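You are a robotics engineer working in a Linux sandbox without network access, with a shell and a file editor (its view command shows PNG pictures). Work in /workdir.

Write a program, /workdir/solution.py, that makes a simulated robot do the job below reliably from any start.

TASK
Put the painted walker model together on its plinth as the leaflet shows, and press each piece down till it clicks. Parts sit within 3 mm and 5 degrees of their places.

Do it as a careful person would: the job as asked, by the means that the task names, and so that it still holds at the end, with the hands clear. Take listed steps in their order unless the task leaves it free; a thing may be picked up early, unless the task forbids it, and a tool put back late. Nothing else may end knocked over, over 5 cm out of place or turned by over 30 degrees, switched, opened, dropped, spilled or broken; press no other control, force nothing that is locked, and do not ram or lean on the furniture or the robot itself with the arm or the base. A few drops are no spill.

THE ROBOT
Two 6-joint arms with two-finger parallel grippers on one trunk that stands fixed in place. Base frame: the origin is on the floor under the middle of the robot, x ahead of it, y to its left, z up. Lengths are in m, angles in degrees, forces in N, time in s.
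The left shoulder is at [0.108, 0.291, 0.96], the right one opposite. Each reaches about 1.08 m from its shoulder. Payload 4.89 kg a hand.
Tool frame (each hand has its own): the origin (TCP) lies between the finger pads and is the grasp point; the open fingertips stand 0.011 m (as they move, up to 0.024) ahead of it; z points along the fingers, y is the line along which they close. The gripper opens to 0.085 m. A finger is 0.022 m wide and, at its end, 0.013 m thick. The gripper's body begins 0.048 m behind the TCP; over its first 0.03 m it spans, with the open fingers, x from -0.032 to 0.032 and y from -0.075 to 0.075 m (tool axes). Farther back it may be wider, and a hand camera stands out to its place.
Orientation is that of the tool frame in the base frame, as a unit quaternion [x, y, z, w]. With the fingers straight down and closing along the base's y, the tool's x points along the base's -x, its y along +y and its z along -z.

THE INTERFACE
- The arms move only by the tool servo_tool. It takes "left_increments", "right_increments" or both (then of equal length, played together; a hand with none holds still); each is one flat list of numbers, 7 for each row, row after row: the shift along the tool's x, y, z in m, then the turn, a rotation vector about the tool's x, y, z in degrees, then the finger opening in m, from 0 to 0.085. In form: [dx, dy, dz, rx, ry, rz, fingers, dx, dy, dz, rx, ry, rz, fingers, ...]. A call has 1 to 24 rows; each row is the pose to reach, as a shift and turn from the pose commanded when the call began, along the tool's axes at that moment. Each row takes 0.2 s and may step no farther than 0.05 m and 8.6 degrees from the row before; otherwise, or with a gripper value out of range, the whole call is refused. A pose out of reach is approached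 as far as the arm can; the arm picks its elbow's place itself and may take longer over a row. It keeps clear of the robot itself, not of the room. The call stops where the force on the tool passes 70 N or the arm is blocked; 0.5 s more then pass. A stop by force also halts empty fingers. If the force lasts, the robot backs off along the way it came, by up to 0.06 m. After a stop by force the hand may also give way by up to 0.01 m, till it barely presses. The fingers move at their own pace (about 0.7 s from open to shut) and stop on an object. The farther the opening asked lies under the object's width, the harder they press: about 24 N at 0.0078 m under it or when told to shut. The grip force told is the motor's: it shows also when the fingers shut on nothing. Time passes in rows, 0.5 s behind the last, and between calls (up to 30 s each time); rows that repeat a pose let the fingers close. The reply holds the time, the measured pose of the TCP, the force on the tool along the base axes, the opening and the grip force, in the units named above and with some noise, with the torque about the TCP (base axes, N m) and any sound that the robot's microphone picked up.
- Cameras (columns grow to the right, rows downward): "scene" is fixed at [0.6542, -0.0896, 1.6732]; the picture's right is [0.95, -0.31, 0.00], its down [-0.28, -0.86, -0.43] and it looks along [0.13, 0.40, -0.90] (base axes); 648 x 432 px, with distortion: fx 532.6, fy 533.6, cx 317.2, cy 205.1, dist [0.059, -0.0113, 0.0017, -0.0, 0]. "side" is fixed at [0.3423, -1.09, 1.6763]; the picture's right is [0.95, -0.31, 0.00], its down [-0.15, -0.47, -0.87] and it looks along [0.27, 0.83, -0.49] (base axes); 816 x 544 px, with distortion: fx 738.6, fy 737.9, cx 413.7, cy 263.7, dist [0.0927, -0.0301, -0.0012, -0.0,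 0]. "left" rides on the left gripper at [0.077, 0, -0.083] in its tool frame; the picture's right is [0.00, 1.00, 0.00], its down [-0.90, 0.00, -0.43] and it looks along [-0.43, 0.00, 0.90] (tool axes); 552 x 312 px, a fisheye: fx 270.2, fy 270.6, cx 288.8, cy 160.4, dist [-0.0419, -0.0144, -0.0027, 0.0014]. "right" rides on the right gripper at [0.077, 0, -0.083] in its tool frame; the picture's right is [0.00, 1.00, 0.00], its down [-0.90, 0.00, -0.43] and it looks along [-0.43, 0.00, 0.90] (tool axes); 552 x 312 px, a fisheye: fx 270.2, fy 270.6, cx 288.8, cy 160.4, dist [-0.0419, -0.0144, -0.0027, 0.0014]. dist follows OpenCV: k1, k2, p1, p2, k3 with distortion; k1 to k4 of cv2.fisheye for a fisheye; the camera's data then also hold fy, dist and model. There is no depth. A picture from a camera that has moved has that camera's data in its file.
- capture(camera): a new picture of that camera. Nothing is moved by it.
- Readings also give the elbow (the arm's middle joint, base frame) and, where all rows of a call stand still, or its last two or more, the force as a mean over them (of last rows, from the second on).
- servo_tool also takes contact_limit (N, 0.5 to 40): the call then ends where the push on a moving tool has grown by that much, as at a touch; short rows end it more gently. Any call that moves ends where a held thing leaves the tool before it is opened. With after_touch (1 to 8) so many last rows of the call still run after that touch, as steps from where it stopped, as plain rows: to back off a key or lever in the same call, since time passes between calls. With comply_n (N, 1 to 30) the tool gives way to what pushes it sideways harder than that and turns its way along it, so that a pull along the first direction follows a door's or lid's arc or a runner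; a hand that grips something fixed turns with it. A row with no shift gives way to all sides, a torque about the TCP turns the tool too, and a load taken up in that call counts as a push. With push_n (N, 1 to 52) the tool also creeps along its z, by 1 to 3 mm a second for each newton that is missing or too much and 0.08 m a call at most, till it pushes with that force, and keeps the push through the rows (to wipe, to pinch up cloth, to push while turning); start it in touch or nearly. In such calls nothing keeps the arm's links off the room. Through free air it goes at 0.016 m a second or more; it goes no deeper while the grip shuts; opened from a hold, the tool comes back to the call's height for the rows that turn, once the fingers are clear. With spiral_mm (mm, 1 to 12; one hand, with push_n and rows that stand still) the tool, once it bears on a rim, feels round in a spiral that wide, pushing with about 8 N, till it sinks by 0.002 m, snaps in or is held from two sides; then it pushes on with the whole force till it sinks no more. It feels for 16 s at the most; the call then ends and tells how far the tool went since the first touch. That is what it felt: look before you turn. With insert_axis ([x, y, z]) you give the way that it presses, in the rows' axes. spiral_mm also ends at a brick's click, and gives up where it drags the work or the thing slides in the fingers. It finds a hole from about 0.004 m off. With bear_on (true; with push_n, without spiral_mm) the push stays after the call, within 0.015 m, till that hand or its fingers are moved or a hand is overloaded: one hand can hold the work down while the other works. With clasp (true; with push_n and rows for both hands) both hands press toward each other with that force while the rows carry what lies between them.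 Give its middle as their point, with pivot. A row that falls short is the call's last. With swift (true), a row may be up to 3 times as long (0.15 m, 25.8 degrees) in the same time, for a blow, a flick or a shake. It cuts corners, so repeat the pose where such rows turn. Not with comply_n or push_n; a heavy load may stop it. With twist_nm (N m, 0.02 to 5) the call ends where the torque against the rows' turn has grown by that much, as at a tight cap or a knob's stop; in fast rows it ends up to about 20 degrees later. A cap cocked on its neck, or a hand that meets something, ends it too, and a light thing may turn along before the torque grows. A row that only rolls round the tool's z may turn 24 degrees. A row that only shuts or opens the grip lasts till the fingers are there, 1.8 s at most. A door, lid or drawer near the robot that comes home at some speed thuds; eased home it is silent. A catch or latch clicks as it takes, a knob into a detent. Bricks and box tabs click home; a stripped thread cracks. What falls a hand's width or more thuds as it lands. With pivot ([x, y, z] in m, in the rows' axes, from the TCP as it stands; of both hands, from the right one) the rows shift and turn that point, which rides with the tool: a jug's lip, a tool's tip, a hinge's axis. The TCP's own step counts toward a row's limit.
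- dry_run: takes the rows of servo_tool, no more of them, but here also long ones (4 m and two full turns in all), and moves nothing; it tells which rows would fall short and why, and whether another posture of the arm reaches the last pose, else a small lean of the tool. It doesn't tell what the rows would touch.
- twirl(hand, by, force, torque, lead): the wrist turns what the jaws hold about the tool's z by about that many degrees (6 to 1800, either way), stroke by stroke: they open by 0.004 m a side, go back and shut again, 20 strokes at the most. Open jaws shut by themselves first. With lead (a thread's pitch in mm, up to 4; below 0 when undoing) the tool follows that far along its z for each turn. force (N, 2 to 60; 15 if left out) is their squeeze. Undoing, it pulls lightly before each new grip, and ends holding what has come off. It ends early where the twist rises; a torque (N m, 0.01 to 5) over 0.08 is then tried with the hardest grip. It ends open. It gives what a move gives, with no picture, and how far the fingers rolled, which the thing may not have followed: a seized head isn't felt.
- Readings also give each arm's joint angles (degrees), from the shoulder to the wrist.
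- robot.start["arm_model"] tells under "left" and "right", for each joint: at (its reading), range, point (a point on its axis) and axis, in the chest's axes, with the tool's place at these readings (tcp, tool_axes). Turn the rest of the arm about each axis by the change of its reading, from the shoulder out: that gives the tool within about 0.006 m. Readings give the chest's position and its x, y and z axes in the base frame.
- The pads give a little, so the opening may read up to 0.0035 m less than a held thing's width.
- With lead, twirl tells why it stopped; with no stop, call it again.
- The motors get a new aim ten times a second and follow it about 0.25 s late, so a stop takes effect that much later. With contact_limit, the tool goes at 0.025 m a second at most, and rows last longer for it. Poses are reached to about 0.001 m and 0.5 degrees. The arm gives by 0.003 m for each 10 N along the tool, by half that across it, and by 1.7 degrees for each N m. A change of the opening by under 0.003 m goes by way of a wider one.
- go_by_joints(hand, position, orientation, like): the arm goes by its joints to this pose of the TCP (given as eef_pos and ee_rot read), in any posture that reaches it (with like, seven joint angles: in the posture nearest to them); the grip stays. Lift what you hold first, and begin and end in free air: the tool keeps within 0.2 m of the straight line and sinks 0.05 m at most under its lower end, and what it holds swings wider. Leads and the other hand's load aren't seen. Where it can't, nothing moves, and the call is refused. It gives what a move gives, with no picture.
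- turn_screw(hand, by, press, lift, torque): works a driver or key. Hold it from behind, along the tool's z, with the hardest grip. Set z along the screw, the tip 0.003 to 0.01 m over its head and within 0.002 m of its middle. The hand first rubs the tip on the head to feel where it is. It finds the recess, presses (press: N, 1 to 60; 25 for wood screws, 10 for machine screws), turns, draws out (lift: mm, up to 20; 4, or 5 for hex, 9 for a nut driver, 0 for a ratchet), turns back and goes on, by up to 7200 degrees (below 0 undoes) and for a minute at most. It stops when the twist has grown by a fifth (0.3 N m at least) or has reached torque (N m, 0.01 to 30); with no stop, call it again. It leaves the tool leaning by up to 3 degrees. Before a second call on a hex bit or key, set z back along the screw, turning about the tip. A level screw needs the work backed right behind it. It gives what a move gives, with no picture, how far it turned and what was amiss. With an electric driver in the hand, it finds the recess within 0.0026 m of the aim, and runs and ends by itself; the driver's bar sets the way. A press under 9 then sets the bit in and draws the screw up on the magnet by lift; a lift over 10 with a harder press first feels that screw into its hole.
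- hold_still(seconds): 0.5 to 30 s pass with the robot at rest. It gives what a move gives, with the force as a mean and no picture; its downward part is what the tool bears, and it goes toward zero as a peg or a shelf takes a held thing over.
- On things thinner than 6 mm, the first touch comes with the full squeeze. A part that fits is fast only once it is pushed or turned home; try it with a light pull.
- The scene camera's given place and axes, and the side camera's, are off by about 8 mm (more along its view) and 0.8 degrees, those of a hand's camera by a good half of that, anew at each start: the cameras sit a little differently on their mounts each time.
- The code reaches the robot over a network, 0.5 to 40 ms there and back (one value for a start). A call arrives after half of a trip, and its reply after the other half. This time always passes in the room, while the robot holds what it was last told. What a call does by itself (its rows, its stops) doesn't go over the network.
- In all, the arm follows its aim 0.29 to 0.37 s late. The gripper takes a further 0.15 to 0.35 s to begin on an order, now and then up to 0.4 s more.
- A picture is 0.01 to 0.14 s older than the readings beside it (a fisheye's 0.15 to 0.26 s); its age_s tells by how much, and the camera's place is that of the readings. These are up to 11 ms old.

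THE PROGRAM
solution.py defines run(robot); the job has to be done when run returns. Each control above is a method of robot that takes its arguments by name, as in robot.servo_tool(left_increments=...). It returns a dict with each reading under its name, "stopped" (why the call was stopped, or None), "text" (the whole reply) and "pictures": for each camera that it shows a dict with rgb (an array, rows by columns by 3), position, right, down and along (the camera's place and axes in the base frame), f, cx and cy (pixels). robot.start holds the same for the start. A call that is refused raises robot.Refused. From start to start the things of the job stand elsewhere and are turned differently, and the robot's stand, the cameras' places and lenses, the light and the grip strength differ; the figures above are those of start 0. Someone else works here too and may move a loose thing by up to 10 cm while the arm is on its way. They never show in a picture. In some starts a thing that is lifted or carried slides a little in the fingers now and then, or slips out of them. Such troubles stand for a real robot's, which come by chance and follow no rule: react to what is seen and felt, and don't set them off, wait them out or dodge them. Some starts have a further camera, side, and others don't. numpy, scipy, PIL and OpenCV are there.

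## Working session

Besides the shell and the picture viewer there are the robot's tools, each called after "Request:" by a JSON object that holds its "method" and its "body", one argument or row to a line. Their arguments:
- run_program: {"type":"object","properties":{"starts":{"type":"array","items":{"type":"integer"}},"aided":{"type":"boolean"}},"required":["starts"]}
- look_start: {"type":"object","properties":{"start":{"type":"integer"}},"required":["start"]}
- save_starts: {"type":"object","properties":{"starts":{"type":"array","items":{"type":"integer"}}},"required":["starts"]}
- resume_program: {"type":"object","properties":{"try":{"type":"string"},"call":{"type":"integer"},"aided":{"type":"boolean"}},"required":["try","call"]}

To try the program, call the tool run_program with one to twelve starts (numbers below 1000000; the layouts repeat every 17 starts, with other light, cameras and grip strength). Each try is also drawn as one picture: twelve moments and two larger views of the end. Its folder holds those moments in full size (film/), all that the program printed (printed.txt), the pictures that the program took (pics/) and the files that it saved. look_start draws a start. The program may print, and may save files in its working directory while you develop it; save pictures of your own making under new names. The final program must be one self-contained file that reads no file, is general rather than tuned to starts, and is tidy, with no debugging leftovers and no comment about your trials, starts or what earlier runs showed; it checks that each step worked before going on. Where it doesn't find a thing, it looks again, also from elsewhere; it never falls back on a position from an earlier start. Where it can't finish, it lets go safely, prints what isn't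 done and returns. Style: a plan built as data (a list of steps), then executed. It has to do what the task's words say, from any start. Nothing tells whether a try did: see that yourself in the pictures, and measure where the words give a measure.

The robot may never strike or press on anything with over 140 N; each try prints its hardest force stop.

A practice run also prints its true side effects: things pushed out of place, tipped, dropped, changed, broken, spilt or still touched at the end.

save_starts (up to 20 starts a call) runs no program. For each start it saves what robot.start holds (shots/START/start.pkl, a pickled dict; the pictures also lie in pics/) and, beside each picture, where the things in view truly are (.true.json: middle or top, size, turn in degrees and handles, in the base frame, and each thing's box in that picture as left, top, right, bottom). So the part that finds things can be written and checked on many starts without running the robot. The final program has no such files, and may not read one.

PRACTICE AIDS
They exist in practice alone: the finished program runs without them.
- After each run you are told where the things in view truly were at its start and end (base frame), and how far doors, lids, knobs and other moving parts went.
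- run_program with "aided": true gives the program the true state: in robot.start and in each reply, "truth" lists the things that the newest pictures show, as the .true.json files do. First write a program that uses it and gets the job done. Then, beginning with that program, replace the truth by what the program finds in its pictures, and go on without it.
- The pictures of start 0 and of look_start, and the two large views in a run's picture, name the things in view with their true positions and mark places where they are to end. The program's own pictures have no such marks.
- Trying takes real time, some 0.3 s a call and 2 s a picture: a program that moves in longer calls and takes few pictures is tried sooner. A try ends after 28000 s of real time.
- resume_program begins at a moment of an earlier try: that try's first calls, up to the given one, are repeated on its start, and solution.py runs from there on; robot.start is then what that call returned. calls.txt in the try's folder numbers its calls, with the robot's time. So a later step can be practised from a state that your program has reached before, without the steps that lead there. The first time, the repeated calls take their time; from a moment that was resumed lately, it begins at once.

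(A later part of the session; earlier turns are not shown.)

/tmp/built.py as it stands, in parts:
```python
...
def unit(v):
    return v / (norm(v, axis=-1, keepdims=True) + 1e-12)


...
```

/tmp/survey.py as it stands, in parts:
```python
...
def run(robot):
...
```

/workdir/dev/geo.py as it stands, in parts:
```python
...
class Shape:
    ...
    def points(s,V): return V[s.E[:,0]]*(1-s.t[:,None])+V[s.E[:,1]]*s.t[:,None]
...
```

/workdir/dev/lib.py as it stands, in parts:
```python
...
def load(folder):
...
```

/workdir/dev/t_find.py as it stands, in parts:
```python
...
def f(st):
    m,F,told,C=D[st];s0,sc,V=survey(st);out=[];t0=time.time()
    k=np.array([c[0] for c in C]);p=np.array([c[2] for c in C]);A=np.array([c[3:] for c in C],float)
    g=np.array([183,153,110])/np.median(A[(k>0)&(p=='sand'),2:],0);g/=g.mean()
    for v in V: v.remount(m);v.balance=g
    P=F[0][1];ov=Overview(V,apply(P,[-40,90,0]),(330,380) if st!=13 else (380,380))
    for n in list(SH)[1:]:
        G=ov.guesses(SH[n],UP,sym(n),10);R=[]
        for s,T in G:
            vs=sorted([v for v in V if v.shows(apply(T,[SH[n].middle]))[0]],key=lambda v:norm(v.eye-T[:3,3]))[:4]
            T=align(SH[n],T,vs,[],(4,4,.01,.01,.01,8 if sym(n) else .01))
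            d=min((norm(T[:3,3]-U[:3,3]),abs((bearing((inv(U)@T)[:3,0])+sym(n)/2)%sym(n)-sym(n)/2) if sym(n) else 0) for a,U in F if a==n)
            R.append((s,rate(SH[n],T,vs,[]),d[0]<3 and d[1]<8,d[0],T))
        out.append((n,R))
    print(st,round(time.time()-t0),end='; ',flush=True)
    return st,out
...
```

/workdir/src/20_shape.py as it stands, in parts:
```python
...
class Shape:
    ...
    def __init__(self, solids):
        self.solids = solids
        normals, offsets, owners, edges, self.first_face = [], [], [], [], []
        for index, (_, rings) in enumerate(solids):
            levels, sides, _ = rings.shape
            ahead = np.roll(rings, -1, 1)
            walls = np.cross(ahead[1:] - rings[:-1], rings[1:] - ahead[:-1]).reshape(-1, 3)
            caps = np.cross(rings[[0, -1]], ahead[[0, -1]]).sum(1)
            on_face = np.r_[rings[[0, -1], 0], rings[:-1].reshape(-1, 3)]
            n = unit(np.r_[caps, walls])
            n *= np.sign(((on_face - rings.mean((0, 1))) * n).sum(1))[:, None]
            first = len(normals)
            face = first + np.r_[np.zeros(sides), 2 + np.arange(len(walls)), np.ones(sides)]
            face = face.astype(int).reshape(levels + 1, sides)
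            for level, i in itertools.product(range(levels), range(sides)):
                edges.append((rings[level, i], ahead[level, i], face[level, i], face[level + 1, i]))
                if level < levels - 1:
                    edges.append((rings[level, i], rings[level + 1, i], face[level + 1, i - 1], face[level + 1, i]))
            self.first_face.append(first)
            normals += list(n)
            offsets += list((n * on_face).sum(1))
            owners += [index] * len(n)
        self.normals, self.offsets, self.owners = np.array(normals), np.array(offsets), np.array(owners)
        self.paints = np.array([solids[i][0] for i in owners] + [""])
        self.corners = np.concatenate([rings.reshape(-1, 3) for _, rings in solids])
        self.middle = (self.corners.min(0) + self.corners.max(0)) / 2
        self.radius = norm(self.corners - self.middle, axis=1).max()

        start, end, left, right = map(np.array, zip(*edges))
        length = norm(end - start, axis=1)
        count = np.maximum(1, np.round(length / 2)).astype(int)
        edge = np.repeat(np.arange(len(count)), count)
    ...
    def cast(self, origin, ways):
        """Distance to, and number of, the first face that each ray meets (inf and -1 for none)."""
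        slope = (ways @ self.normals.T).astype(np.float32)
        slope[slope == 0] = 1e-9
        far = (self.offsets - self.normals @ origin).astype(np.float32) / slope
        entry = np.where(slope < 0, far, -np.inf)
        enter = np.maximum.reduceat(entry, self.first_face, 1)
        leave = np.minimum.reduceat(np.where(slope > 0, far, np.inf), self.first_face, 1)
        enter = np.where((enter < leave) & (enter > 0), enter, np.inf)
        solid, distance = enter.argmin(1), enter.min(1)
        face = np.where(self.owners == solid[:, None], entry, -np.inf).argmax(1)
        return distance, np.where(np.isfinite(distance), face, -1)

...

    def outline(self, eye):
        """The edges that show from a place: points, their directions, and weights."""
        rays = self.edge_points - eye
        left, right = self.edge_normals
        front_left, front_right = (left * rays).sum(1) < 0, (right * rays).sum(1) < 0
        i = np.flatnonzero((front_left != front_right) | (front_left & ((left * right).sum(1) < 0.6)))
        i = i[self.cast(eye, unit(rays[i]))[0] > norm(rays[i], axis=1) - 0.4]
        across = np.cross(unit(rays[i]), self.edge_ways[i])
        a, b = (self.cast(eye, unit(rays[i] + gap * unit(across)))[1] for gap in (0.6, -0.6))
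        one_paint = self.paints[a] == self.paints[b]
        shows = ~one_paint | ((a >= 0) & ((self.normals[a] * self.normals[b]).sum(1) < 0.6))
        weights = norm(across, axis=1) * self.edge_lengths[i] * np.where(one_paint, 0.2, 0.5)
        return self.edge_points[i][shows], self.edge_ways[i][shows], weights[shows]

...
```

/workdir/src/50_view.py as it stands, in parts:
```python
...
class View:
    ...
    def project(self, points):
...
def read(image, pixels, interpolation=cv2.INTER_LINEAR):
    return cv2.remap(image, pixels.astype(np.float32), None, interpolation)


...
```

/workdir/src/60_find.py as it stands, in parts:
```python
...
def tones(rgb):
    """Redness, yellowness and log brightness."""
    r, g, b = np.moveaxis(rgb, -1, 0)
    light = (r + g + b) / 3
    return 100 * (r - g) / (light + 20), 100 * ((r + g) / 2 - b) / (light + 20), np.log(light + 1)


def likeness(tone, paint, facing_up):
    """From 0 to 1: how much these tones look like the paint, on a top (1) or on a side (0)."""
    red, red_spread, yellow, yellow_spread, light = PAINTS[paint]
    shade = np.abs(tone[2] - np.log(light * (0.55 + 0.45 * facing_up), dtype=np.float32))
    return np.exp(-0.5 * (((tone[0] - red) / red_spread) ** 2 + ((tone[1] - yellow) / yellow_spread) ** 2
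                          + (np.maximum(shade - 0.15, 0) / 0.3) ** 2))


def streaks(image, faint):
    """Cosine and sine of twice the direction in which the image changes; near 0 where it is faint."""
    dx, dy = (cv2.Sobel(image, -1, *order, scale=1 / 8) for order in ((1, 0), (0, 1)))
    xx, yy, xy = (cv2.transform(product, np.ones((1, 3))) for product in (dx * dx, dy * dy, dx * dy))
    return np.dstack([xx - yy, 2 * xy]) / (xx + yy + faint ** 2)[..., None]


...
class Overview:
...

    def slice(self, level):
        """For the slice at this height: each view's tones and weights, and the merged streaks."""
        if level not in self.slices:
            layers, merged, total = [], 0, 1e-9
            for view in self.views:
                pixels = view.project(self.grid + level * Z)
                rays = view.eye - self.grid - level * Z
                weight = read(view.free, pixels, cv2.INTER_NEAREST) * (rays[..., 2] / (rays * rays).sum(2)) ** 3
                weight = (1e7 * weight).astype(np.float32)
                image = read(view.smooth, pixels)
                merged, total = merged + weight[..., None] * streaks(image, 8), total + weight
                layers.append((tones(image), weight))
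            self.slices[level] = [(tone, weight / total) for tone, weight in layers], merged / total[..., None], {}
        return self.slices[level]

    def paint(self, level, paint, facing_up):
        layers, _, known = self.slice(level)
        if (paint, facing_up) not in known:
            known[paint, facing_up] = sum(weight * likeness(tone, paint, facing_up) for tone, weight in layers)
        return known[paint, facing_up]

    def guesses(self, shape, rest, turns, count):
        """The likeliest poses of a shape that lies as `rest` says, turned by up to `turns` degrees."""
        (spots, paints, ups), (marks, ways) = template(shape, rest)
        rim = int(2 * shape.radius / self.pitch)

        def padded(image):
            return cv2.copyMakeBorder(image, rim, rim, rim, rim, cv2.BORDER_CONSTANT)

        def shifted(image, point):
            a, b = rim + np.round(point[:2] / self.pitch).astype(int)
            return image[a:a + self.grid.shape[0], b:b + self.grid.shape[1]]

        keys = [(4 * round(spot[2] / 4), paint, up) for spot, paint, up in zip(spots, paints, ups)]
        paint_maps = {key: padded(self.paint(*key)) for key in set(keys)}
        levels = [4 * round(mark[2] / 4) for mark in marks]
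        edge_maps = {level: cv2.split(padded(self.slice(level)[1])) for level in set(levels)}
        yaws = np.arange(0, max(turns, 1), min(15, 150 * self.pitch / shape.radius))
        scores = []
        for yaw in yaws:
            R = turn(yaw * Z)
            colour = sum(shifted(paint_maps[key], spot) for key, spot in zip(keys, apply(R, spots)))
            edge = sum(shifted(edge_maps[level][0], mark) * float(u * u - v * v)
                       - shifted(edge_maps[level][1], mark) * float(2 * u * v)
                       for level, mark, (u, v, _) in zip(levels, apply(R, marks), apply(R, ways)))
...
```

```bash
sleep 60; cat /tmp/bash_jobs.1000/3c1a25b330a4/stdout; free -m; ps aux --sort=-%cpu | head -4 | cut -c1-150
```

```text
0 49; 3 49; 1 49; 4 49; 5 53; 2 53; 6 54; 9 55; 7 51; 10 50; 11 50; 8 52; 12 48; 15 50;                total        used        free      shared  buff/cache   available
Mem:            3987        3904          82          13          33          82
Swap:              0           0           0
USER       PID %CPU %MEM    VSZ   RSS TTY      STAT START   TIME COMMAND
root        48 12.3  0.0      0     0 ?        R    07:02  14:05 [kswapd0]Shell command timed out.
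Tool interaction exceeded 880.0 seconds.
```

```bash

```

```text
(no output)
```

```bash
pkill -f t_find.py; sleep 1; cd /workdir/dev; export OMP_NUM_THREADS=1 OPENBLAS_NUM_THREADS=1; ls -la survey_fit.pkl; timeout 200 python3 - <<'E'
import pickle,numpy as np
D=pickle.load(open('survey_fit.pkl','rb'));O={}
for st in list(D):
    m,F,told,C=D.pop(st)
    g=np.array([183,153,110])/np.median([c[5:] for c in C if c[0]>0 and c[2]=='sand'],0);g/=g.mean()
    O[st]=(m,F,told,g)
pickle.dump(O,open('survey_fit.pkl','wb'))
E
python3 - <<'E'
s=open('t_find.py').read()
s=s.replace("m,F,told,C=D[st]","m,F,told,g=D[st]")
s='\n'.join(l for l in s.split('\n') if not l.strip().startswith(('k=np.array','g=np.array')))
open('t_find.py','w').write(s)
E
cat > /tmp/p.py <<'E'
import sys; sys.path.insert(0,'/workdir/dev')
import t_find,cProfile,pstats,resource
cProfile.run('t_find.f(7)','/tmp/prof');pstats.Stats('/tmp/prof').sort_stats('tottime').print_stats(10);print(resource.getrusage(0).ru_maxrss/1e3)
E
timeout 300 python3 /tmp/p.py | cut -c1-150 | tail -18
```

```text
-rw-r--r-- 1 agent agent 194655902 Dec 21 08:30 survey_fit.pkl

   Ordered by: internal time
   List reduced from 331 to 10 due to restriction <10>

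   ncalls  tottime  percall  cumtime  percall filename:lineno(function)
    14231    5.386    0.000   11.447    0.001 /tmp/built.py:147(cast)
    28462    4.688    0.000    4.688    0.000 {method 'reduceat' of 'numpy.ufunc' objects}
    17248    4.657    0.000    5.819    0.000 /tmp/built.py:619(<genexpr>)
    17054    4.617    0.000    5.314    0.000 /tmp/built.py:329(project)
     3335    2.949    0.001   13.872    0.004 {built-in method builtins.sum}
    14132    2.643    0.000    2.643    0.000 {remap}
    84433    2.575    0.000    2.575    0.000 {method 'reduce' of 'numpy.ufunc' objects}
      240    2.218    0.009    9.384    0.039 /tmp/built.py:577(slice)
     3246    2.158    0.001    2.158    0.001 /tmp/built.py:527(likeness)
     2500    1.142    0.000    5.342    0.002 /tmp/built.py:451(trace)


825.932
```

```bash
cd /workdir/src; python3 - <<'E'
s=open('20_shape.py').read()
a=s.index('        slope = (ways @');b=s.index('    def outline')
s=s[:a]+'''        slope = (self.normals @ ways.T).astype(np.float32)
        slope[slope == 0] = 1e-9
        far = (self.offsets - self.normals @ origin).astype(np.float32)[:, None] / slope
        entry, leave = np.where(slope < 0, far, -np.inf), np.where(slope > 0, far, np.inf)
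        distance, face = np.full(len(ways), np.inf), np.full(len(ways), -1)
        for own in self.faces:
            enter = entry[own].max(0)
            hit = np.flatnonzero((enter > 0) & (enter < np.minimum(leave[own].min(0), distance)))
            distance[hit], face[hit] = enter[hit], own.start + entry[own, hit].argmax(0)
        return distance, face

    def clearance(self, points):
        """How far each point lies outside the shape (at the least); below 0 inside it."""
        beyond = self.normals @ points.T - self.offsets[:, None]
        return np.min([beyond[own].max(0) for own in self.faces], 0)

'''+s[b:]
s=s.replace("normals, offsets, owners, edges, self.first_face = [], [], [], [], []","normals, offsets, paints, edges, self.faces = [], [], [], [], []")
s=s.replace("for index, (_, rings) in enumerate(solids):","for paint, rings in solids:")
s=s.replace("self.first_face.append(first)","self.faces.append(slice(first, first + len(n)))")
s=s.replace("owners += [index] * len(n)","paints += [paint] * len(n)")
s=s.replace('''self.normals, self.offsets, self.owners = np.array(normals), np.array(offsets), np.array(owners)
        self.paints = np.array([solids[i][0] for i in owners] + [""])''','''self.normals, self.offsets, self.paints = np.array(normals), np.array(offsets), np.array(paints + [""])''')
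s=s.replace('''        a, b = (self.cast(eye, unit(rays[i] + gap * unit(across)))[1] for gap in (0.6, -0.6))
''','''        a, b = np.split(self.cast(eye, unit(np.r_[rays[i] + 0.6 * unit(across), rays[i] - 0.6 * unit(across)]))[1], 2)
''')
open('20_shape.py','w').write(s)
s=open('60_find.py').read()
a=s.index('    def slice(self');b=s.index('    def guesses')
s=s[:a]+'''    def slice(self, level):
        """For the slice at this height: the merged streaks, and the cells, shares and tones of
        the samples that the views give of it. Near and steep views count the most."""
        if level not in self.slices:
            images, weights = [], []
            for view in self.views:
                pixels, rays = view.project(self.grid + level * Z), view.eye - self.grid - level * Z
                quality = rays[..., 2] / np.einsum("...i,...i", rays, rays)
                weights.append(read(view.free, pixels, cv2.INTER_NEAREST) * quality * quality * quality)
                images.append(read(view.smooth, pixels))
            shares = (np.array(weights) / (sum(weights) + 1e-15)).astype(np.float32)
            merged = sum(share[..., None] * streaks(image, 8) for share, image in zip(shares, images))
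            counts = shares > 0.08
            cells = (np.flatnonzero(counts) % shares[0].size).astype(np.int32)
            self.slices[level] = merged, cells, shares[counts], tones(np.array(images)[counts])
        return self.slices[level]

    def paint(self, level, paint, facing_up):
        merged, cells, shares, tone = self.slice(level)
        sums = np.bincount(cells, shares * likeness(tone, paint, facing_up), merged.size // 2)
        return sums.astype(np.float32).reshape(merged.shape[:2])

'''+s[b:]
s=s.replace("self.slice(level)[1]","self.slice(level)[0]")
open('60_find.py','w').write(s)
E
cd ../dev;  export OMP_NUM_THREADS=1 OPENBLAS_NUM_THREADS=1; timeout 100 python3 /tmp/p.py | cut -c1-150 | tail -15; timeout 470 python3 t_find.py
```

```text
   ncalls  tottime  percall  cumtime  percall filename:lineno(function)
    11091    7.291    0.001   11.455    0.001 /tmp/built.py:146(cast)
    17248    6.021    0.000    7.347    0.000 /tmp/built.py:620(<genexpr>)
    16904    4.441    0.000    5.186    0.000 /tmp/built.py:329(project)
     3213    3.589    0.001   15.712    0.005 {built-in method builtins.sum}
    14012    3.308    0.000    3.308    0.000 {remap}
   247743    2.873    0.000    2.873    0.000 {method 'reduce' of 'numpy.ufunc' objects}
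      240    2.505    0.010    9.942    0.041 /tmp/built.py:577(slice)
     2475    1.301    0.001    6.064    0.002 /tmp/built.py:451(trace)
     2983    1.297    0.000   10.201    0.003 /tmp/built.py:164(outline)
    50688    1.218    0.000    1.971    0.000 /tmp/built.py:607(shifted)


431.172
3 47; 0 47; 1 46; 4 46; 5 45; 2 46; 9 45; 6 46; 10 41; 7 41; 11 43; 8 43; 12 32; 15 32; 16 28; 13 31; 14 27; 
red leg              rank 0 true 0.37 0.48 near 0.41 margin 0.07 far 0.44 margin -0.04
yellow leg           rank 1 true 0.37 0.50 near 0.38 margin 0.10 far 0.43 margin 0.02
hip block            rank 0 true 0.53 0.61 near 0.36 margin 0.22 far 0.34 margin 0.22
green torso          rank 0 true 0.50 0.64 near 0.56 margin 0.08 far 0.17 margin 0.36
cream cockpit        rank 1 true 0.37 0.63 near 0.61 margin -0.01 far 0.41 margin 0.07
black engine         rank 0 true 0.66 0.74 near 0.41 margin 0.34 far 0.41 margin 0.30
copper exhaust pipe  rank 0 true 0.48 0.53 near 0.18 margin 0.33 far 0.27 margin 0.25
drill arm            rank 1 true 0.30 0.55 near 0.29 margin 0.16 far 0.46 margin -0.09
claw arm             rank 0 true 0.53 0.57 near 0.27 margin 0.28 far 0.41 margin 0.12
red shoulder dome    rank 0 true 0.68 0.74 near 0.36 margin 0.40 far 0.51 margin 0.22
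yellow shoulder dome rank 1 true 0.50 0.65 near 0.27 margin 0.37 far 0.42 margin 0.12
white signal pod     rank 0 true 0.47 0.60 near 0.34 margin 0.23 far 0.38 margin 0.11
radar dish           rank 5 true 0.36 0.53 near 0.29 margin 0.27 far 0.43 margin -0.04
```

```bash
cd /workdir; ls; ls src dev runs; cat src/10_math.py src/20_shape.py src/30_parts.py src/40_hand.py
```

```text
dev
pics
runs
shots
solution.py
src
start0
v
dev:
base.py
calib.py
cam.py
crops.py
find.pkl
fitm.py
fitted.json
fix11.npy
fix16.npy
geo.py
leaf.py
lib.py
models.py
rec_tail.py
survey_fit.pkl
t_find.py
t_fit.py

runs:
002_start8
003_start0
004_start11
004_start16
005_start11
005_start16
006_start11
007_start11
008_start0
008_start1
008_start10
008_start11
008_start2
008_start3
008_start4
008_start5
008_start6
008_start7
008_start8
008_start9
009_start12
009_start13
009_start14
009_start15
009_start16

src:
10_math.py
20_shape.py
30_parts.py
40_hand.py
50_view.py
60_find.py
import itertools
from dataclasses import dataclass, field
from functools import cache, cached_property

import cv2
import numpy as np
from scipy.optimize import least_squares
from scipy.spatial import ConvexHull, cKDTree
from scipy.spatial.transform import Rotation

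X, Y, Z = np.eye(3)
inv = np.linalg.inv
norm = np.linalg.norm


# --------------------------------------------------------------------------------------
# Poses: 4 x 4 matrices, lengths in mm, angles in degrees
# --------------------------------------------------------------------------------------

def unit(v):
    return v / (norm(v, axis=-1, keepdims=True) + 1e-12)


def pose(position=(0, 0, 0), rotation=np.eye(3)):
    T = np.eye(4)
    T[:3, :3], T[:3, 3] = rotation, position
    return T


def turn(rotvec):
    return pose(rotation=cv2.Rodrigues(np.radians(np.asarray(rotvec, float)))[0])


def twist(six):
    """The pose given by a shift and a rotation vector."""
    return pose(six[:3]) @ turn(six[3:6])


def untwist(T):
    return np.r_[T[:3, 3], Rotation.from_matrix(T[:3, :3]).as_rotvec(degrees=True)]


def apply(T, points):
    return np.asarray(points) @ T[:3, :3].T + T[:3, 3]


def bearing(v):
    return np.degrees(np.arctan2(v[1], v[0]))


def angle(a, b):
    return np.degrees(np.arccos(np.clip(unit(a) @ unit(b), -1, 1)))


def lattice(*axes):
    return np.stack(np.meshgrid(*axes, indexing="ij"), -1).astype(float)


# --------------------------------------------------------------------------------------
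# Solids: a paint and a stack of rings of corners, convex as a whole
# --------------------------------------------------------------------------------------

def prism(paint, z0, z1, *corners):
    return paint, np.array([[(x, y, z) for x, y in corners] for z in (z0, z1)], float)


def box(paint, x0, x1, y0, y1, z0, z1):
    return prism(paint, z0, z1, (x0, y0), (x1, y0), (x1, y1), (x0, y1))


def block(paint, x, y, half_x, half_y, z0, z1):
    return box(paint, x - half_x, x + half_x, y - half_y, y + half_y, z0, z1)


def lathe(paint, x, y, *profile, sides=16):
    """A round solid about an upright axis; the profile lists (height, radius)."""
    a = np.arange(sides) * 2 * np.pi / sides
    ring = np.c_[np.cos(a), np.sin(a), 0 * a] * 2 / (1 + np.cos(np.pi / sides))
    return paint, np.array([ring * r + (x, y, z) for z, r in profile])


def rod(paint, start, end, radius, end_radius=None, sides=12):
    way = np.subtract(end, start)
    w = unit(way)
    u = unit(np.cross(w, Z if abs(w[2]) < 0.9 else X))
    rings = lathe(paint, 0, 0, (0, radius), (norm(way), end_radius or radius), sides=sides)[1]
    return paint, rings @ [u, np.cross(w, u), w] + start


def tab(x, y, z, half_x, half_y):
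    """A square stud with a chamfered top."""
    foot = block("stud", x, y, half_x, half_y, z, z + STUD - 2.5)[1]
    top = block("stud", x, y, half_x - 1.2, half_y - 1.2, z, z + STUD)[1][1:]
    return "stud", np.concatenate([foot, top])


def pin(x, y, z, radius):
    """A round stud with a chamfered top."""
    return lathe("stud", x, y, (z, radius), (z + STUD - 2.5, radius), (z + STUD, radius - 1), sides=10)


def moved(T, solid):
    return solid[0], apply(T, solid[1])


class Shape:
    """A rigid body made of convex solids, with its faces and points along its edges."""

    def __init__(self, solids):
        self.solids = solids
        normals, offsets, paints, edges, self.faces = [], [], [], [], []
        for paint, rings in solids:
            levels, sides, _ = rings.shape
            ahead = np.roll(rings, -1, 1)
            walls = np.cross(ahead[1:] - rings[:-1], rings[1:] - ahead[:-1]).reshape(-1, 3)
            caps = np.cross(rings[[0, -1]], ahead[[0, -1]]).sum(1)
            on_face = np.r_[rings[[0, -1], 0], rings[:-1].reshape(-1, 3)]
            n = unit(np.r_[caps, walls])
            n *= np.sign(((on_face - rings.mean((0, 1))) * n).sum(1))[:, None]
            first = len(normals)
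            face = first + np.r_[np.zeros(sides), 2 + np.arange(len(walls)), np.ones(sides)]
            face = face.astype(int).reshape(levels + 1, sides)
            for level, i in itertools.product(range(levels), range(sides)):
                edges.append((rings[level, i], ahead[level, i], face[level, i], face[level + 1, i]))
                if level < levels - 1:
                    edges.append((rings[level, i], rings[level + 1, i], face[level + 1, i - 1], face[level + 1, i]))
            self.faces.append(slice(first, first + len(n)))
            normals += list(n)
            offsets += list((n * on_face).sum(1))
            paints += [paint] * len(n)
        self.normals, self.offsets, self.paints = np.array(normals), np.array(offsets), np.array(paints + [""])
        self.corners = np.concatenate([rings.reshape(-1, 3) for _, rings in solids])
        self.middle = (self.corners.min(0) + self.corners.max(0)) / 2
        self.radius = norm(self.corners - self.middle, axis=1).max()

        start, end, left, right = map(np.array, zip(*edges))
        length = norm(end - start, axis=1)
        count = np.maximum(1, np.round(length / 2)).astype(int)
        edge = np.repeat(np.arange(len(count)), count)
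        share = np.concatenate([(np.arange(c) + 0.5) / c for c in count])
        self.edge_points = start[edge] + (end - start)[edge] * share[:, None]
        self.edge_ways = unit(end - start)[edge]
        self.edge_lengths = (length / count)[edge]
        self.edge_normals = self.normals[left[edge]], self.normals[right[edge]]

    def cast(self, origin, ways):
        """Distance to, and number of, the first face that each ray meets (inf and -1 for none)."""
        slope = (self.normals @ ways.T).astype(np.float32)
        slope[slope == 0] = 1e-9
        far = (self.offsets - self.normals @ origin).astype(np.float32)[:, None] / slope
        entry, leave = np.where(slope < 0, far, -np.inf), np.where(slope > 0, far, np.inf)
        distance, face = np.full(len(ways), np.inf), np.full(len(ways), -1)
        for own in self.faces:
            enter = entry[own].max(0)
            hit = np.flatnonzero((enter > 0) & (enter < np.minimum(leave[own].min(0), distance)))
            distance[hit], face[hit] = enter[hit], own.start + entry[own, hit].argmax(0)
        return distance, face

    def clearance(self, points):
        """How far each point lies outside the shape (at the least); below 0 inside it."""
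        beyond = self.normals @ points.T - self.offsets[:, None]
        return np.min([beyond[own].max(0) for own in self.faces], 0)

    def outline(self, eye):
        """The edges that show from a place: points, their directions, and weights."""
        rays = self.edge_points - eye
        left, right = self.edge_normals
        front_left, front_right = (left * rays).sum(1) < 0, (right * rays).sum(1) < 0
        i = np.flatnonzero((front_left != front_right) | (front_left & ((left * right).sum(1) < 0.6)))
        i = i[self.cast(eye, unit(rays[i]))[0] > norm(rays[i], axis=1) - 0.4]
        across = np.cross(unit(rays[i]), self.edge_ways[i])
        a, b = np.split(self.cast(eye, unit(np.r_[rays[i] + 0.6 * unit(across), rays[i] - 0.6 * unit(across)]))[1], 2)
        one_paint = self.paints[a] == self.paints[b]
        shows = ~one_paint | ((a >= 0) & ((self.normals[a] * self.normals[b]).sum(1) < 0.6))
        weights = norm(across, axis=1) * self.edge_lengths[i] * np.where(one_paint, 0.2, 0.5)
        return self.edge_points[i][shows], self.edge_ways[i][shows], weights[shows]

    def skin(self, eye, pitch):
        """Points spread over what shows from a place, with their face numbers."""
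        w = unit(self.middle - eye)
        u = unit(np.cross(w, X if abs(w[0]) < 0.7 else Y))
        span = np.arange(-self.radius, self.radius, pitch)
        ways = unit(self.middle - eye + lattice(span, span).reshape(-1, 2) @ [u, np.cross(w, u)])
        distance, face = self.cast(eye, ways)
        return eye + ways[face >= 0] * distance[face >= 0, None], face[face >= 0]

    @cached_property
    def cloud(self):
        """Points about 3 mm apart all over the surface."""
        eyes = self.middle + 2000 * unit(lattice(*[(-1, 1)] * 3).reshape(-1, 3))
        points = np.concatenate([self.edge_points] + [self.skin(eye, 3)[0] for eye in eyes])
        points = points[self.clearance(points) > -0.5]
        return points[np.unique(np.round(points / 3), axis=0, return_index=True)[1]]


# --------------------------------------------------------------------------------------
# The kit. Each part stands on z = 0 and faces -y.
# --------------------------------------------------------------------------------------

STUD = 7.5
SAND = 21.2


def plinth():
    return [block("brown", 0, 0, 74.4, 59.4, 0, 16.7), block("sand", 0, 0, 69.3, 54.4, 16.7, SAND),
            tab(-20, 0, SAND, 3.5, 7), tab(20, 0, SAND, 7, 3.5),
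            lathe("blue", 58.9, -42.6, (SAND, 9.9), (45, 9.9)),
            moved(pose((-54.8, -40, 0)) @ turn(13.4 * Z), block("clay", 0, 0, 10.2, 10.2, SAND, 40.2))]


def leg(paint):
    return [box(paint, -11.6, 11.6, -20.5, 13.8, 0, 10), block(paint, 0, 0, 8.1, 8.8, 10, 38.2),
            box(paint, -7.2, 7.2, -12.4, -9.3, 33, 47.7), block("iron", 0, 0, 6.7, 6.7, 38.2, 57.1),
            rod("steel", (-9.3, 0, 40.4), (9.3, 0, 40.4), 6.7), rod("iron", (-9, 0, 13.2), (9, 0, 13.2), 5.5),
            tab(0, 0, 57.1, 3.9, 3.9),
            *[box("iron", x - 2.5, x + 2.5, -24.6, -20.5, 0.4, 5) for x in (-8, 0, 8)],
            *[rod("steel", (x, 10, 10), (x, 8.2, 33), 1.3, sides=6) for x in (-4.5, 4.5)]]


def hip():
    return [block("iron", 0, 0, 29.5, 10.7, 0, 13), lathe("steel", 0, 0, (13, 10.5), (17.5, 10.5)),
            block("cream", 0, 0, 7.7, 12.4, 0.5, 12), rod("brass", (-31.2, 0, 6.5), (31.2, 0, 6.5), 5.3),
            tab(0, 0, 17.3, 6.9, 4.4)]


def torso():
    return [block("green", 0, 0, 22.3, 16.5, 0, 37), tab(0, 0, 37.2, 7.9, 3.9),
            box("iron", -12.9, 12.9, -39.8, -16.5, 0.5, 5), tab(0, -29.7, 5.2, 5.9, 3.4),
            box("iron", -19.2, 19.2, 16.5, 39, 0.5, 5), tab(0, 29, 5.2, 9.8, 2.8),
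            box("iron", -40.5, -22.3, -8.6, 8.6, 14, 21.5), tab(-32.8, 0, 21.3, 3, 5.4),
            box("iron", 22.3, 40.5, -8.6, 8.6, 14, 21.5), tab(32.8, 0, 21.3, 4.4, 3.4),
            box("red", -16.9, -13, -16.9, -16.5, 3.8, 35.7), box("yellow", 13, 16.9, -16.9, -16.5, 3.8, 35.7)]


def arm(side):
    x = 8.4 * side
    solids = [block("green", -1.05 * side, 0, 17.2, 9.7, 40.1, 50.9), pin(0.45 * side, 0, 50.9, 3.3),
              block("iron", x, 0, 5.5, 6.5, 14.8, 40.1), box("green", x - 9, x + 9, -31.7, 10.5, 0, 14.8),
              rod("steel", (x, -24.7, 14.8), (x, -7.6, 40.1), 1.2, sides=6),
              rod("brass", (x + 9 * side, 2, 7.7), (x + 10.7 * side, 2, 7.7), 5.3)]
    if side < 0:
        return solids + [rod("steel", (x, -31.7, 7.7), (x, -55.7, 7.7), 7.2, 0.3)]
    jaw = [[(3.2, -31.7), (8.7, -31.7), (10.8, -43.6), (6.2, -43.6)],
           [(6.2, -43.6), (10.8, -43.6), (3.8, -53), (2.8, -53)]]
    return solids + [prism("steel", 3.9, 11.2, *[(x + k * a, b) for a, b in piece]) for piece in jaw for k in (-1, 1)]


def cockpit():
    return [block("cream", 0, 0, 11.7, 11.6, 0, 22.2), box("cyan", -8.6, 8.6, -11.8, -11.6, 11.8, 18.5),
            lathe("orange", 0, -2.7, (22.2, 4.9), (28.2, 4.7), (30.9, 3), (32.2, 1), sides=12)]


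def engine():
    return [block("black", 0, 0, 20.5, 10, 0, 25), block("grille", 0, 0, 15.9, 10.4, 3, 20.4),
            pin(-12, 0, 25, 2.8), pin(12, 0, 25, 2.8)]


def pipe():
    return [lathe("copper", 0, 0, (0, 6.4), (22, 6.4)), lathe("copper", 0, 0, (22, 7.3), (23.5, 5.4)),
            lathe("copper", 0, 0, (23.5, 5.4), (35, 5.4)), lathe("copper", 0, 0, (35, 5.4), (37.4, 6.6)),
            lathe("black", 0, 0, (37.4, 4.4), (37.5, 4.4))]


def dome(paint):
    return [lathe(paint, 0, 0, (0, 13.8), (2, 13.8), (8, 12.9), (12, 10.9), (14.7, 6.5), (16, 3), sides=20)]


def pod():
    return [block("white", 0, 0, 16.5, 10.5, 0, 14.9), pin(0, 0, 15.1, 2.8),
            *[rod("red", (x, -12.7, 7.9), (x, 12.7, 7.9), 2.7, sides=8) for x in (-9.9, 0, 9.9)]]


def dish():
    return [lathe("iron", 0, 0, (0, 6.4), (11.1, 6.4)), lathe("steel", 0, 0, (11.1, 4), (19.4, 14), sides=20),
            lathe("brass", 0, 0, (19.4, 0.7), (24.6, 1.5), sides=6)]


# --------------------------------------------------------------------------------------
# The gripper, in its tool frame
# --------------------------------------------------------------------------------------

def fingertip(opening):
    """How far the fingertips stand ahead of the TCP; they swing forward as they close."""
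    return np.sqrt(57.15 ** 2 - (opening / 2 - 5.5) ** 2) - 32.9


@cache
def gripper(opening):
    inner, tip = opening / 2, fingertip(opening)
    link = prism("", -19.5, 19.5, (-88, 6), (-88, 19), (tip - 41, inner + 14), (tip - 41, inner - 1))
    finger = [box("", -11, 11, inner, inner + 7.5, tip - 37.5, tip),
              box("", -11, 11, inner + 7.5, inner + 13.5, tip - 40, tip - 6),
              box("", -14, 14, inner + 5, inner + 31, tip - 58, tip - 41),
              box("", -14, 14, 54, 78, -98, -36),
              ("", link[1][..., ::-1])]
    return Shape(finger + [moved(turn(180 * Z), solid) for solid in finger] + [block("", 0, 0, 20, 42, -100, -49)])
```

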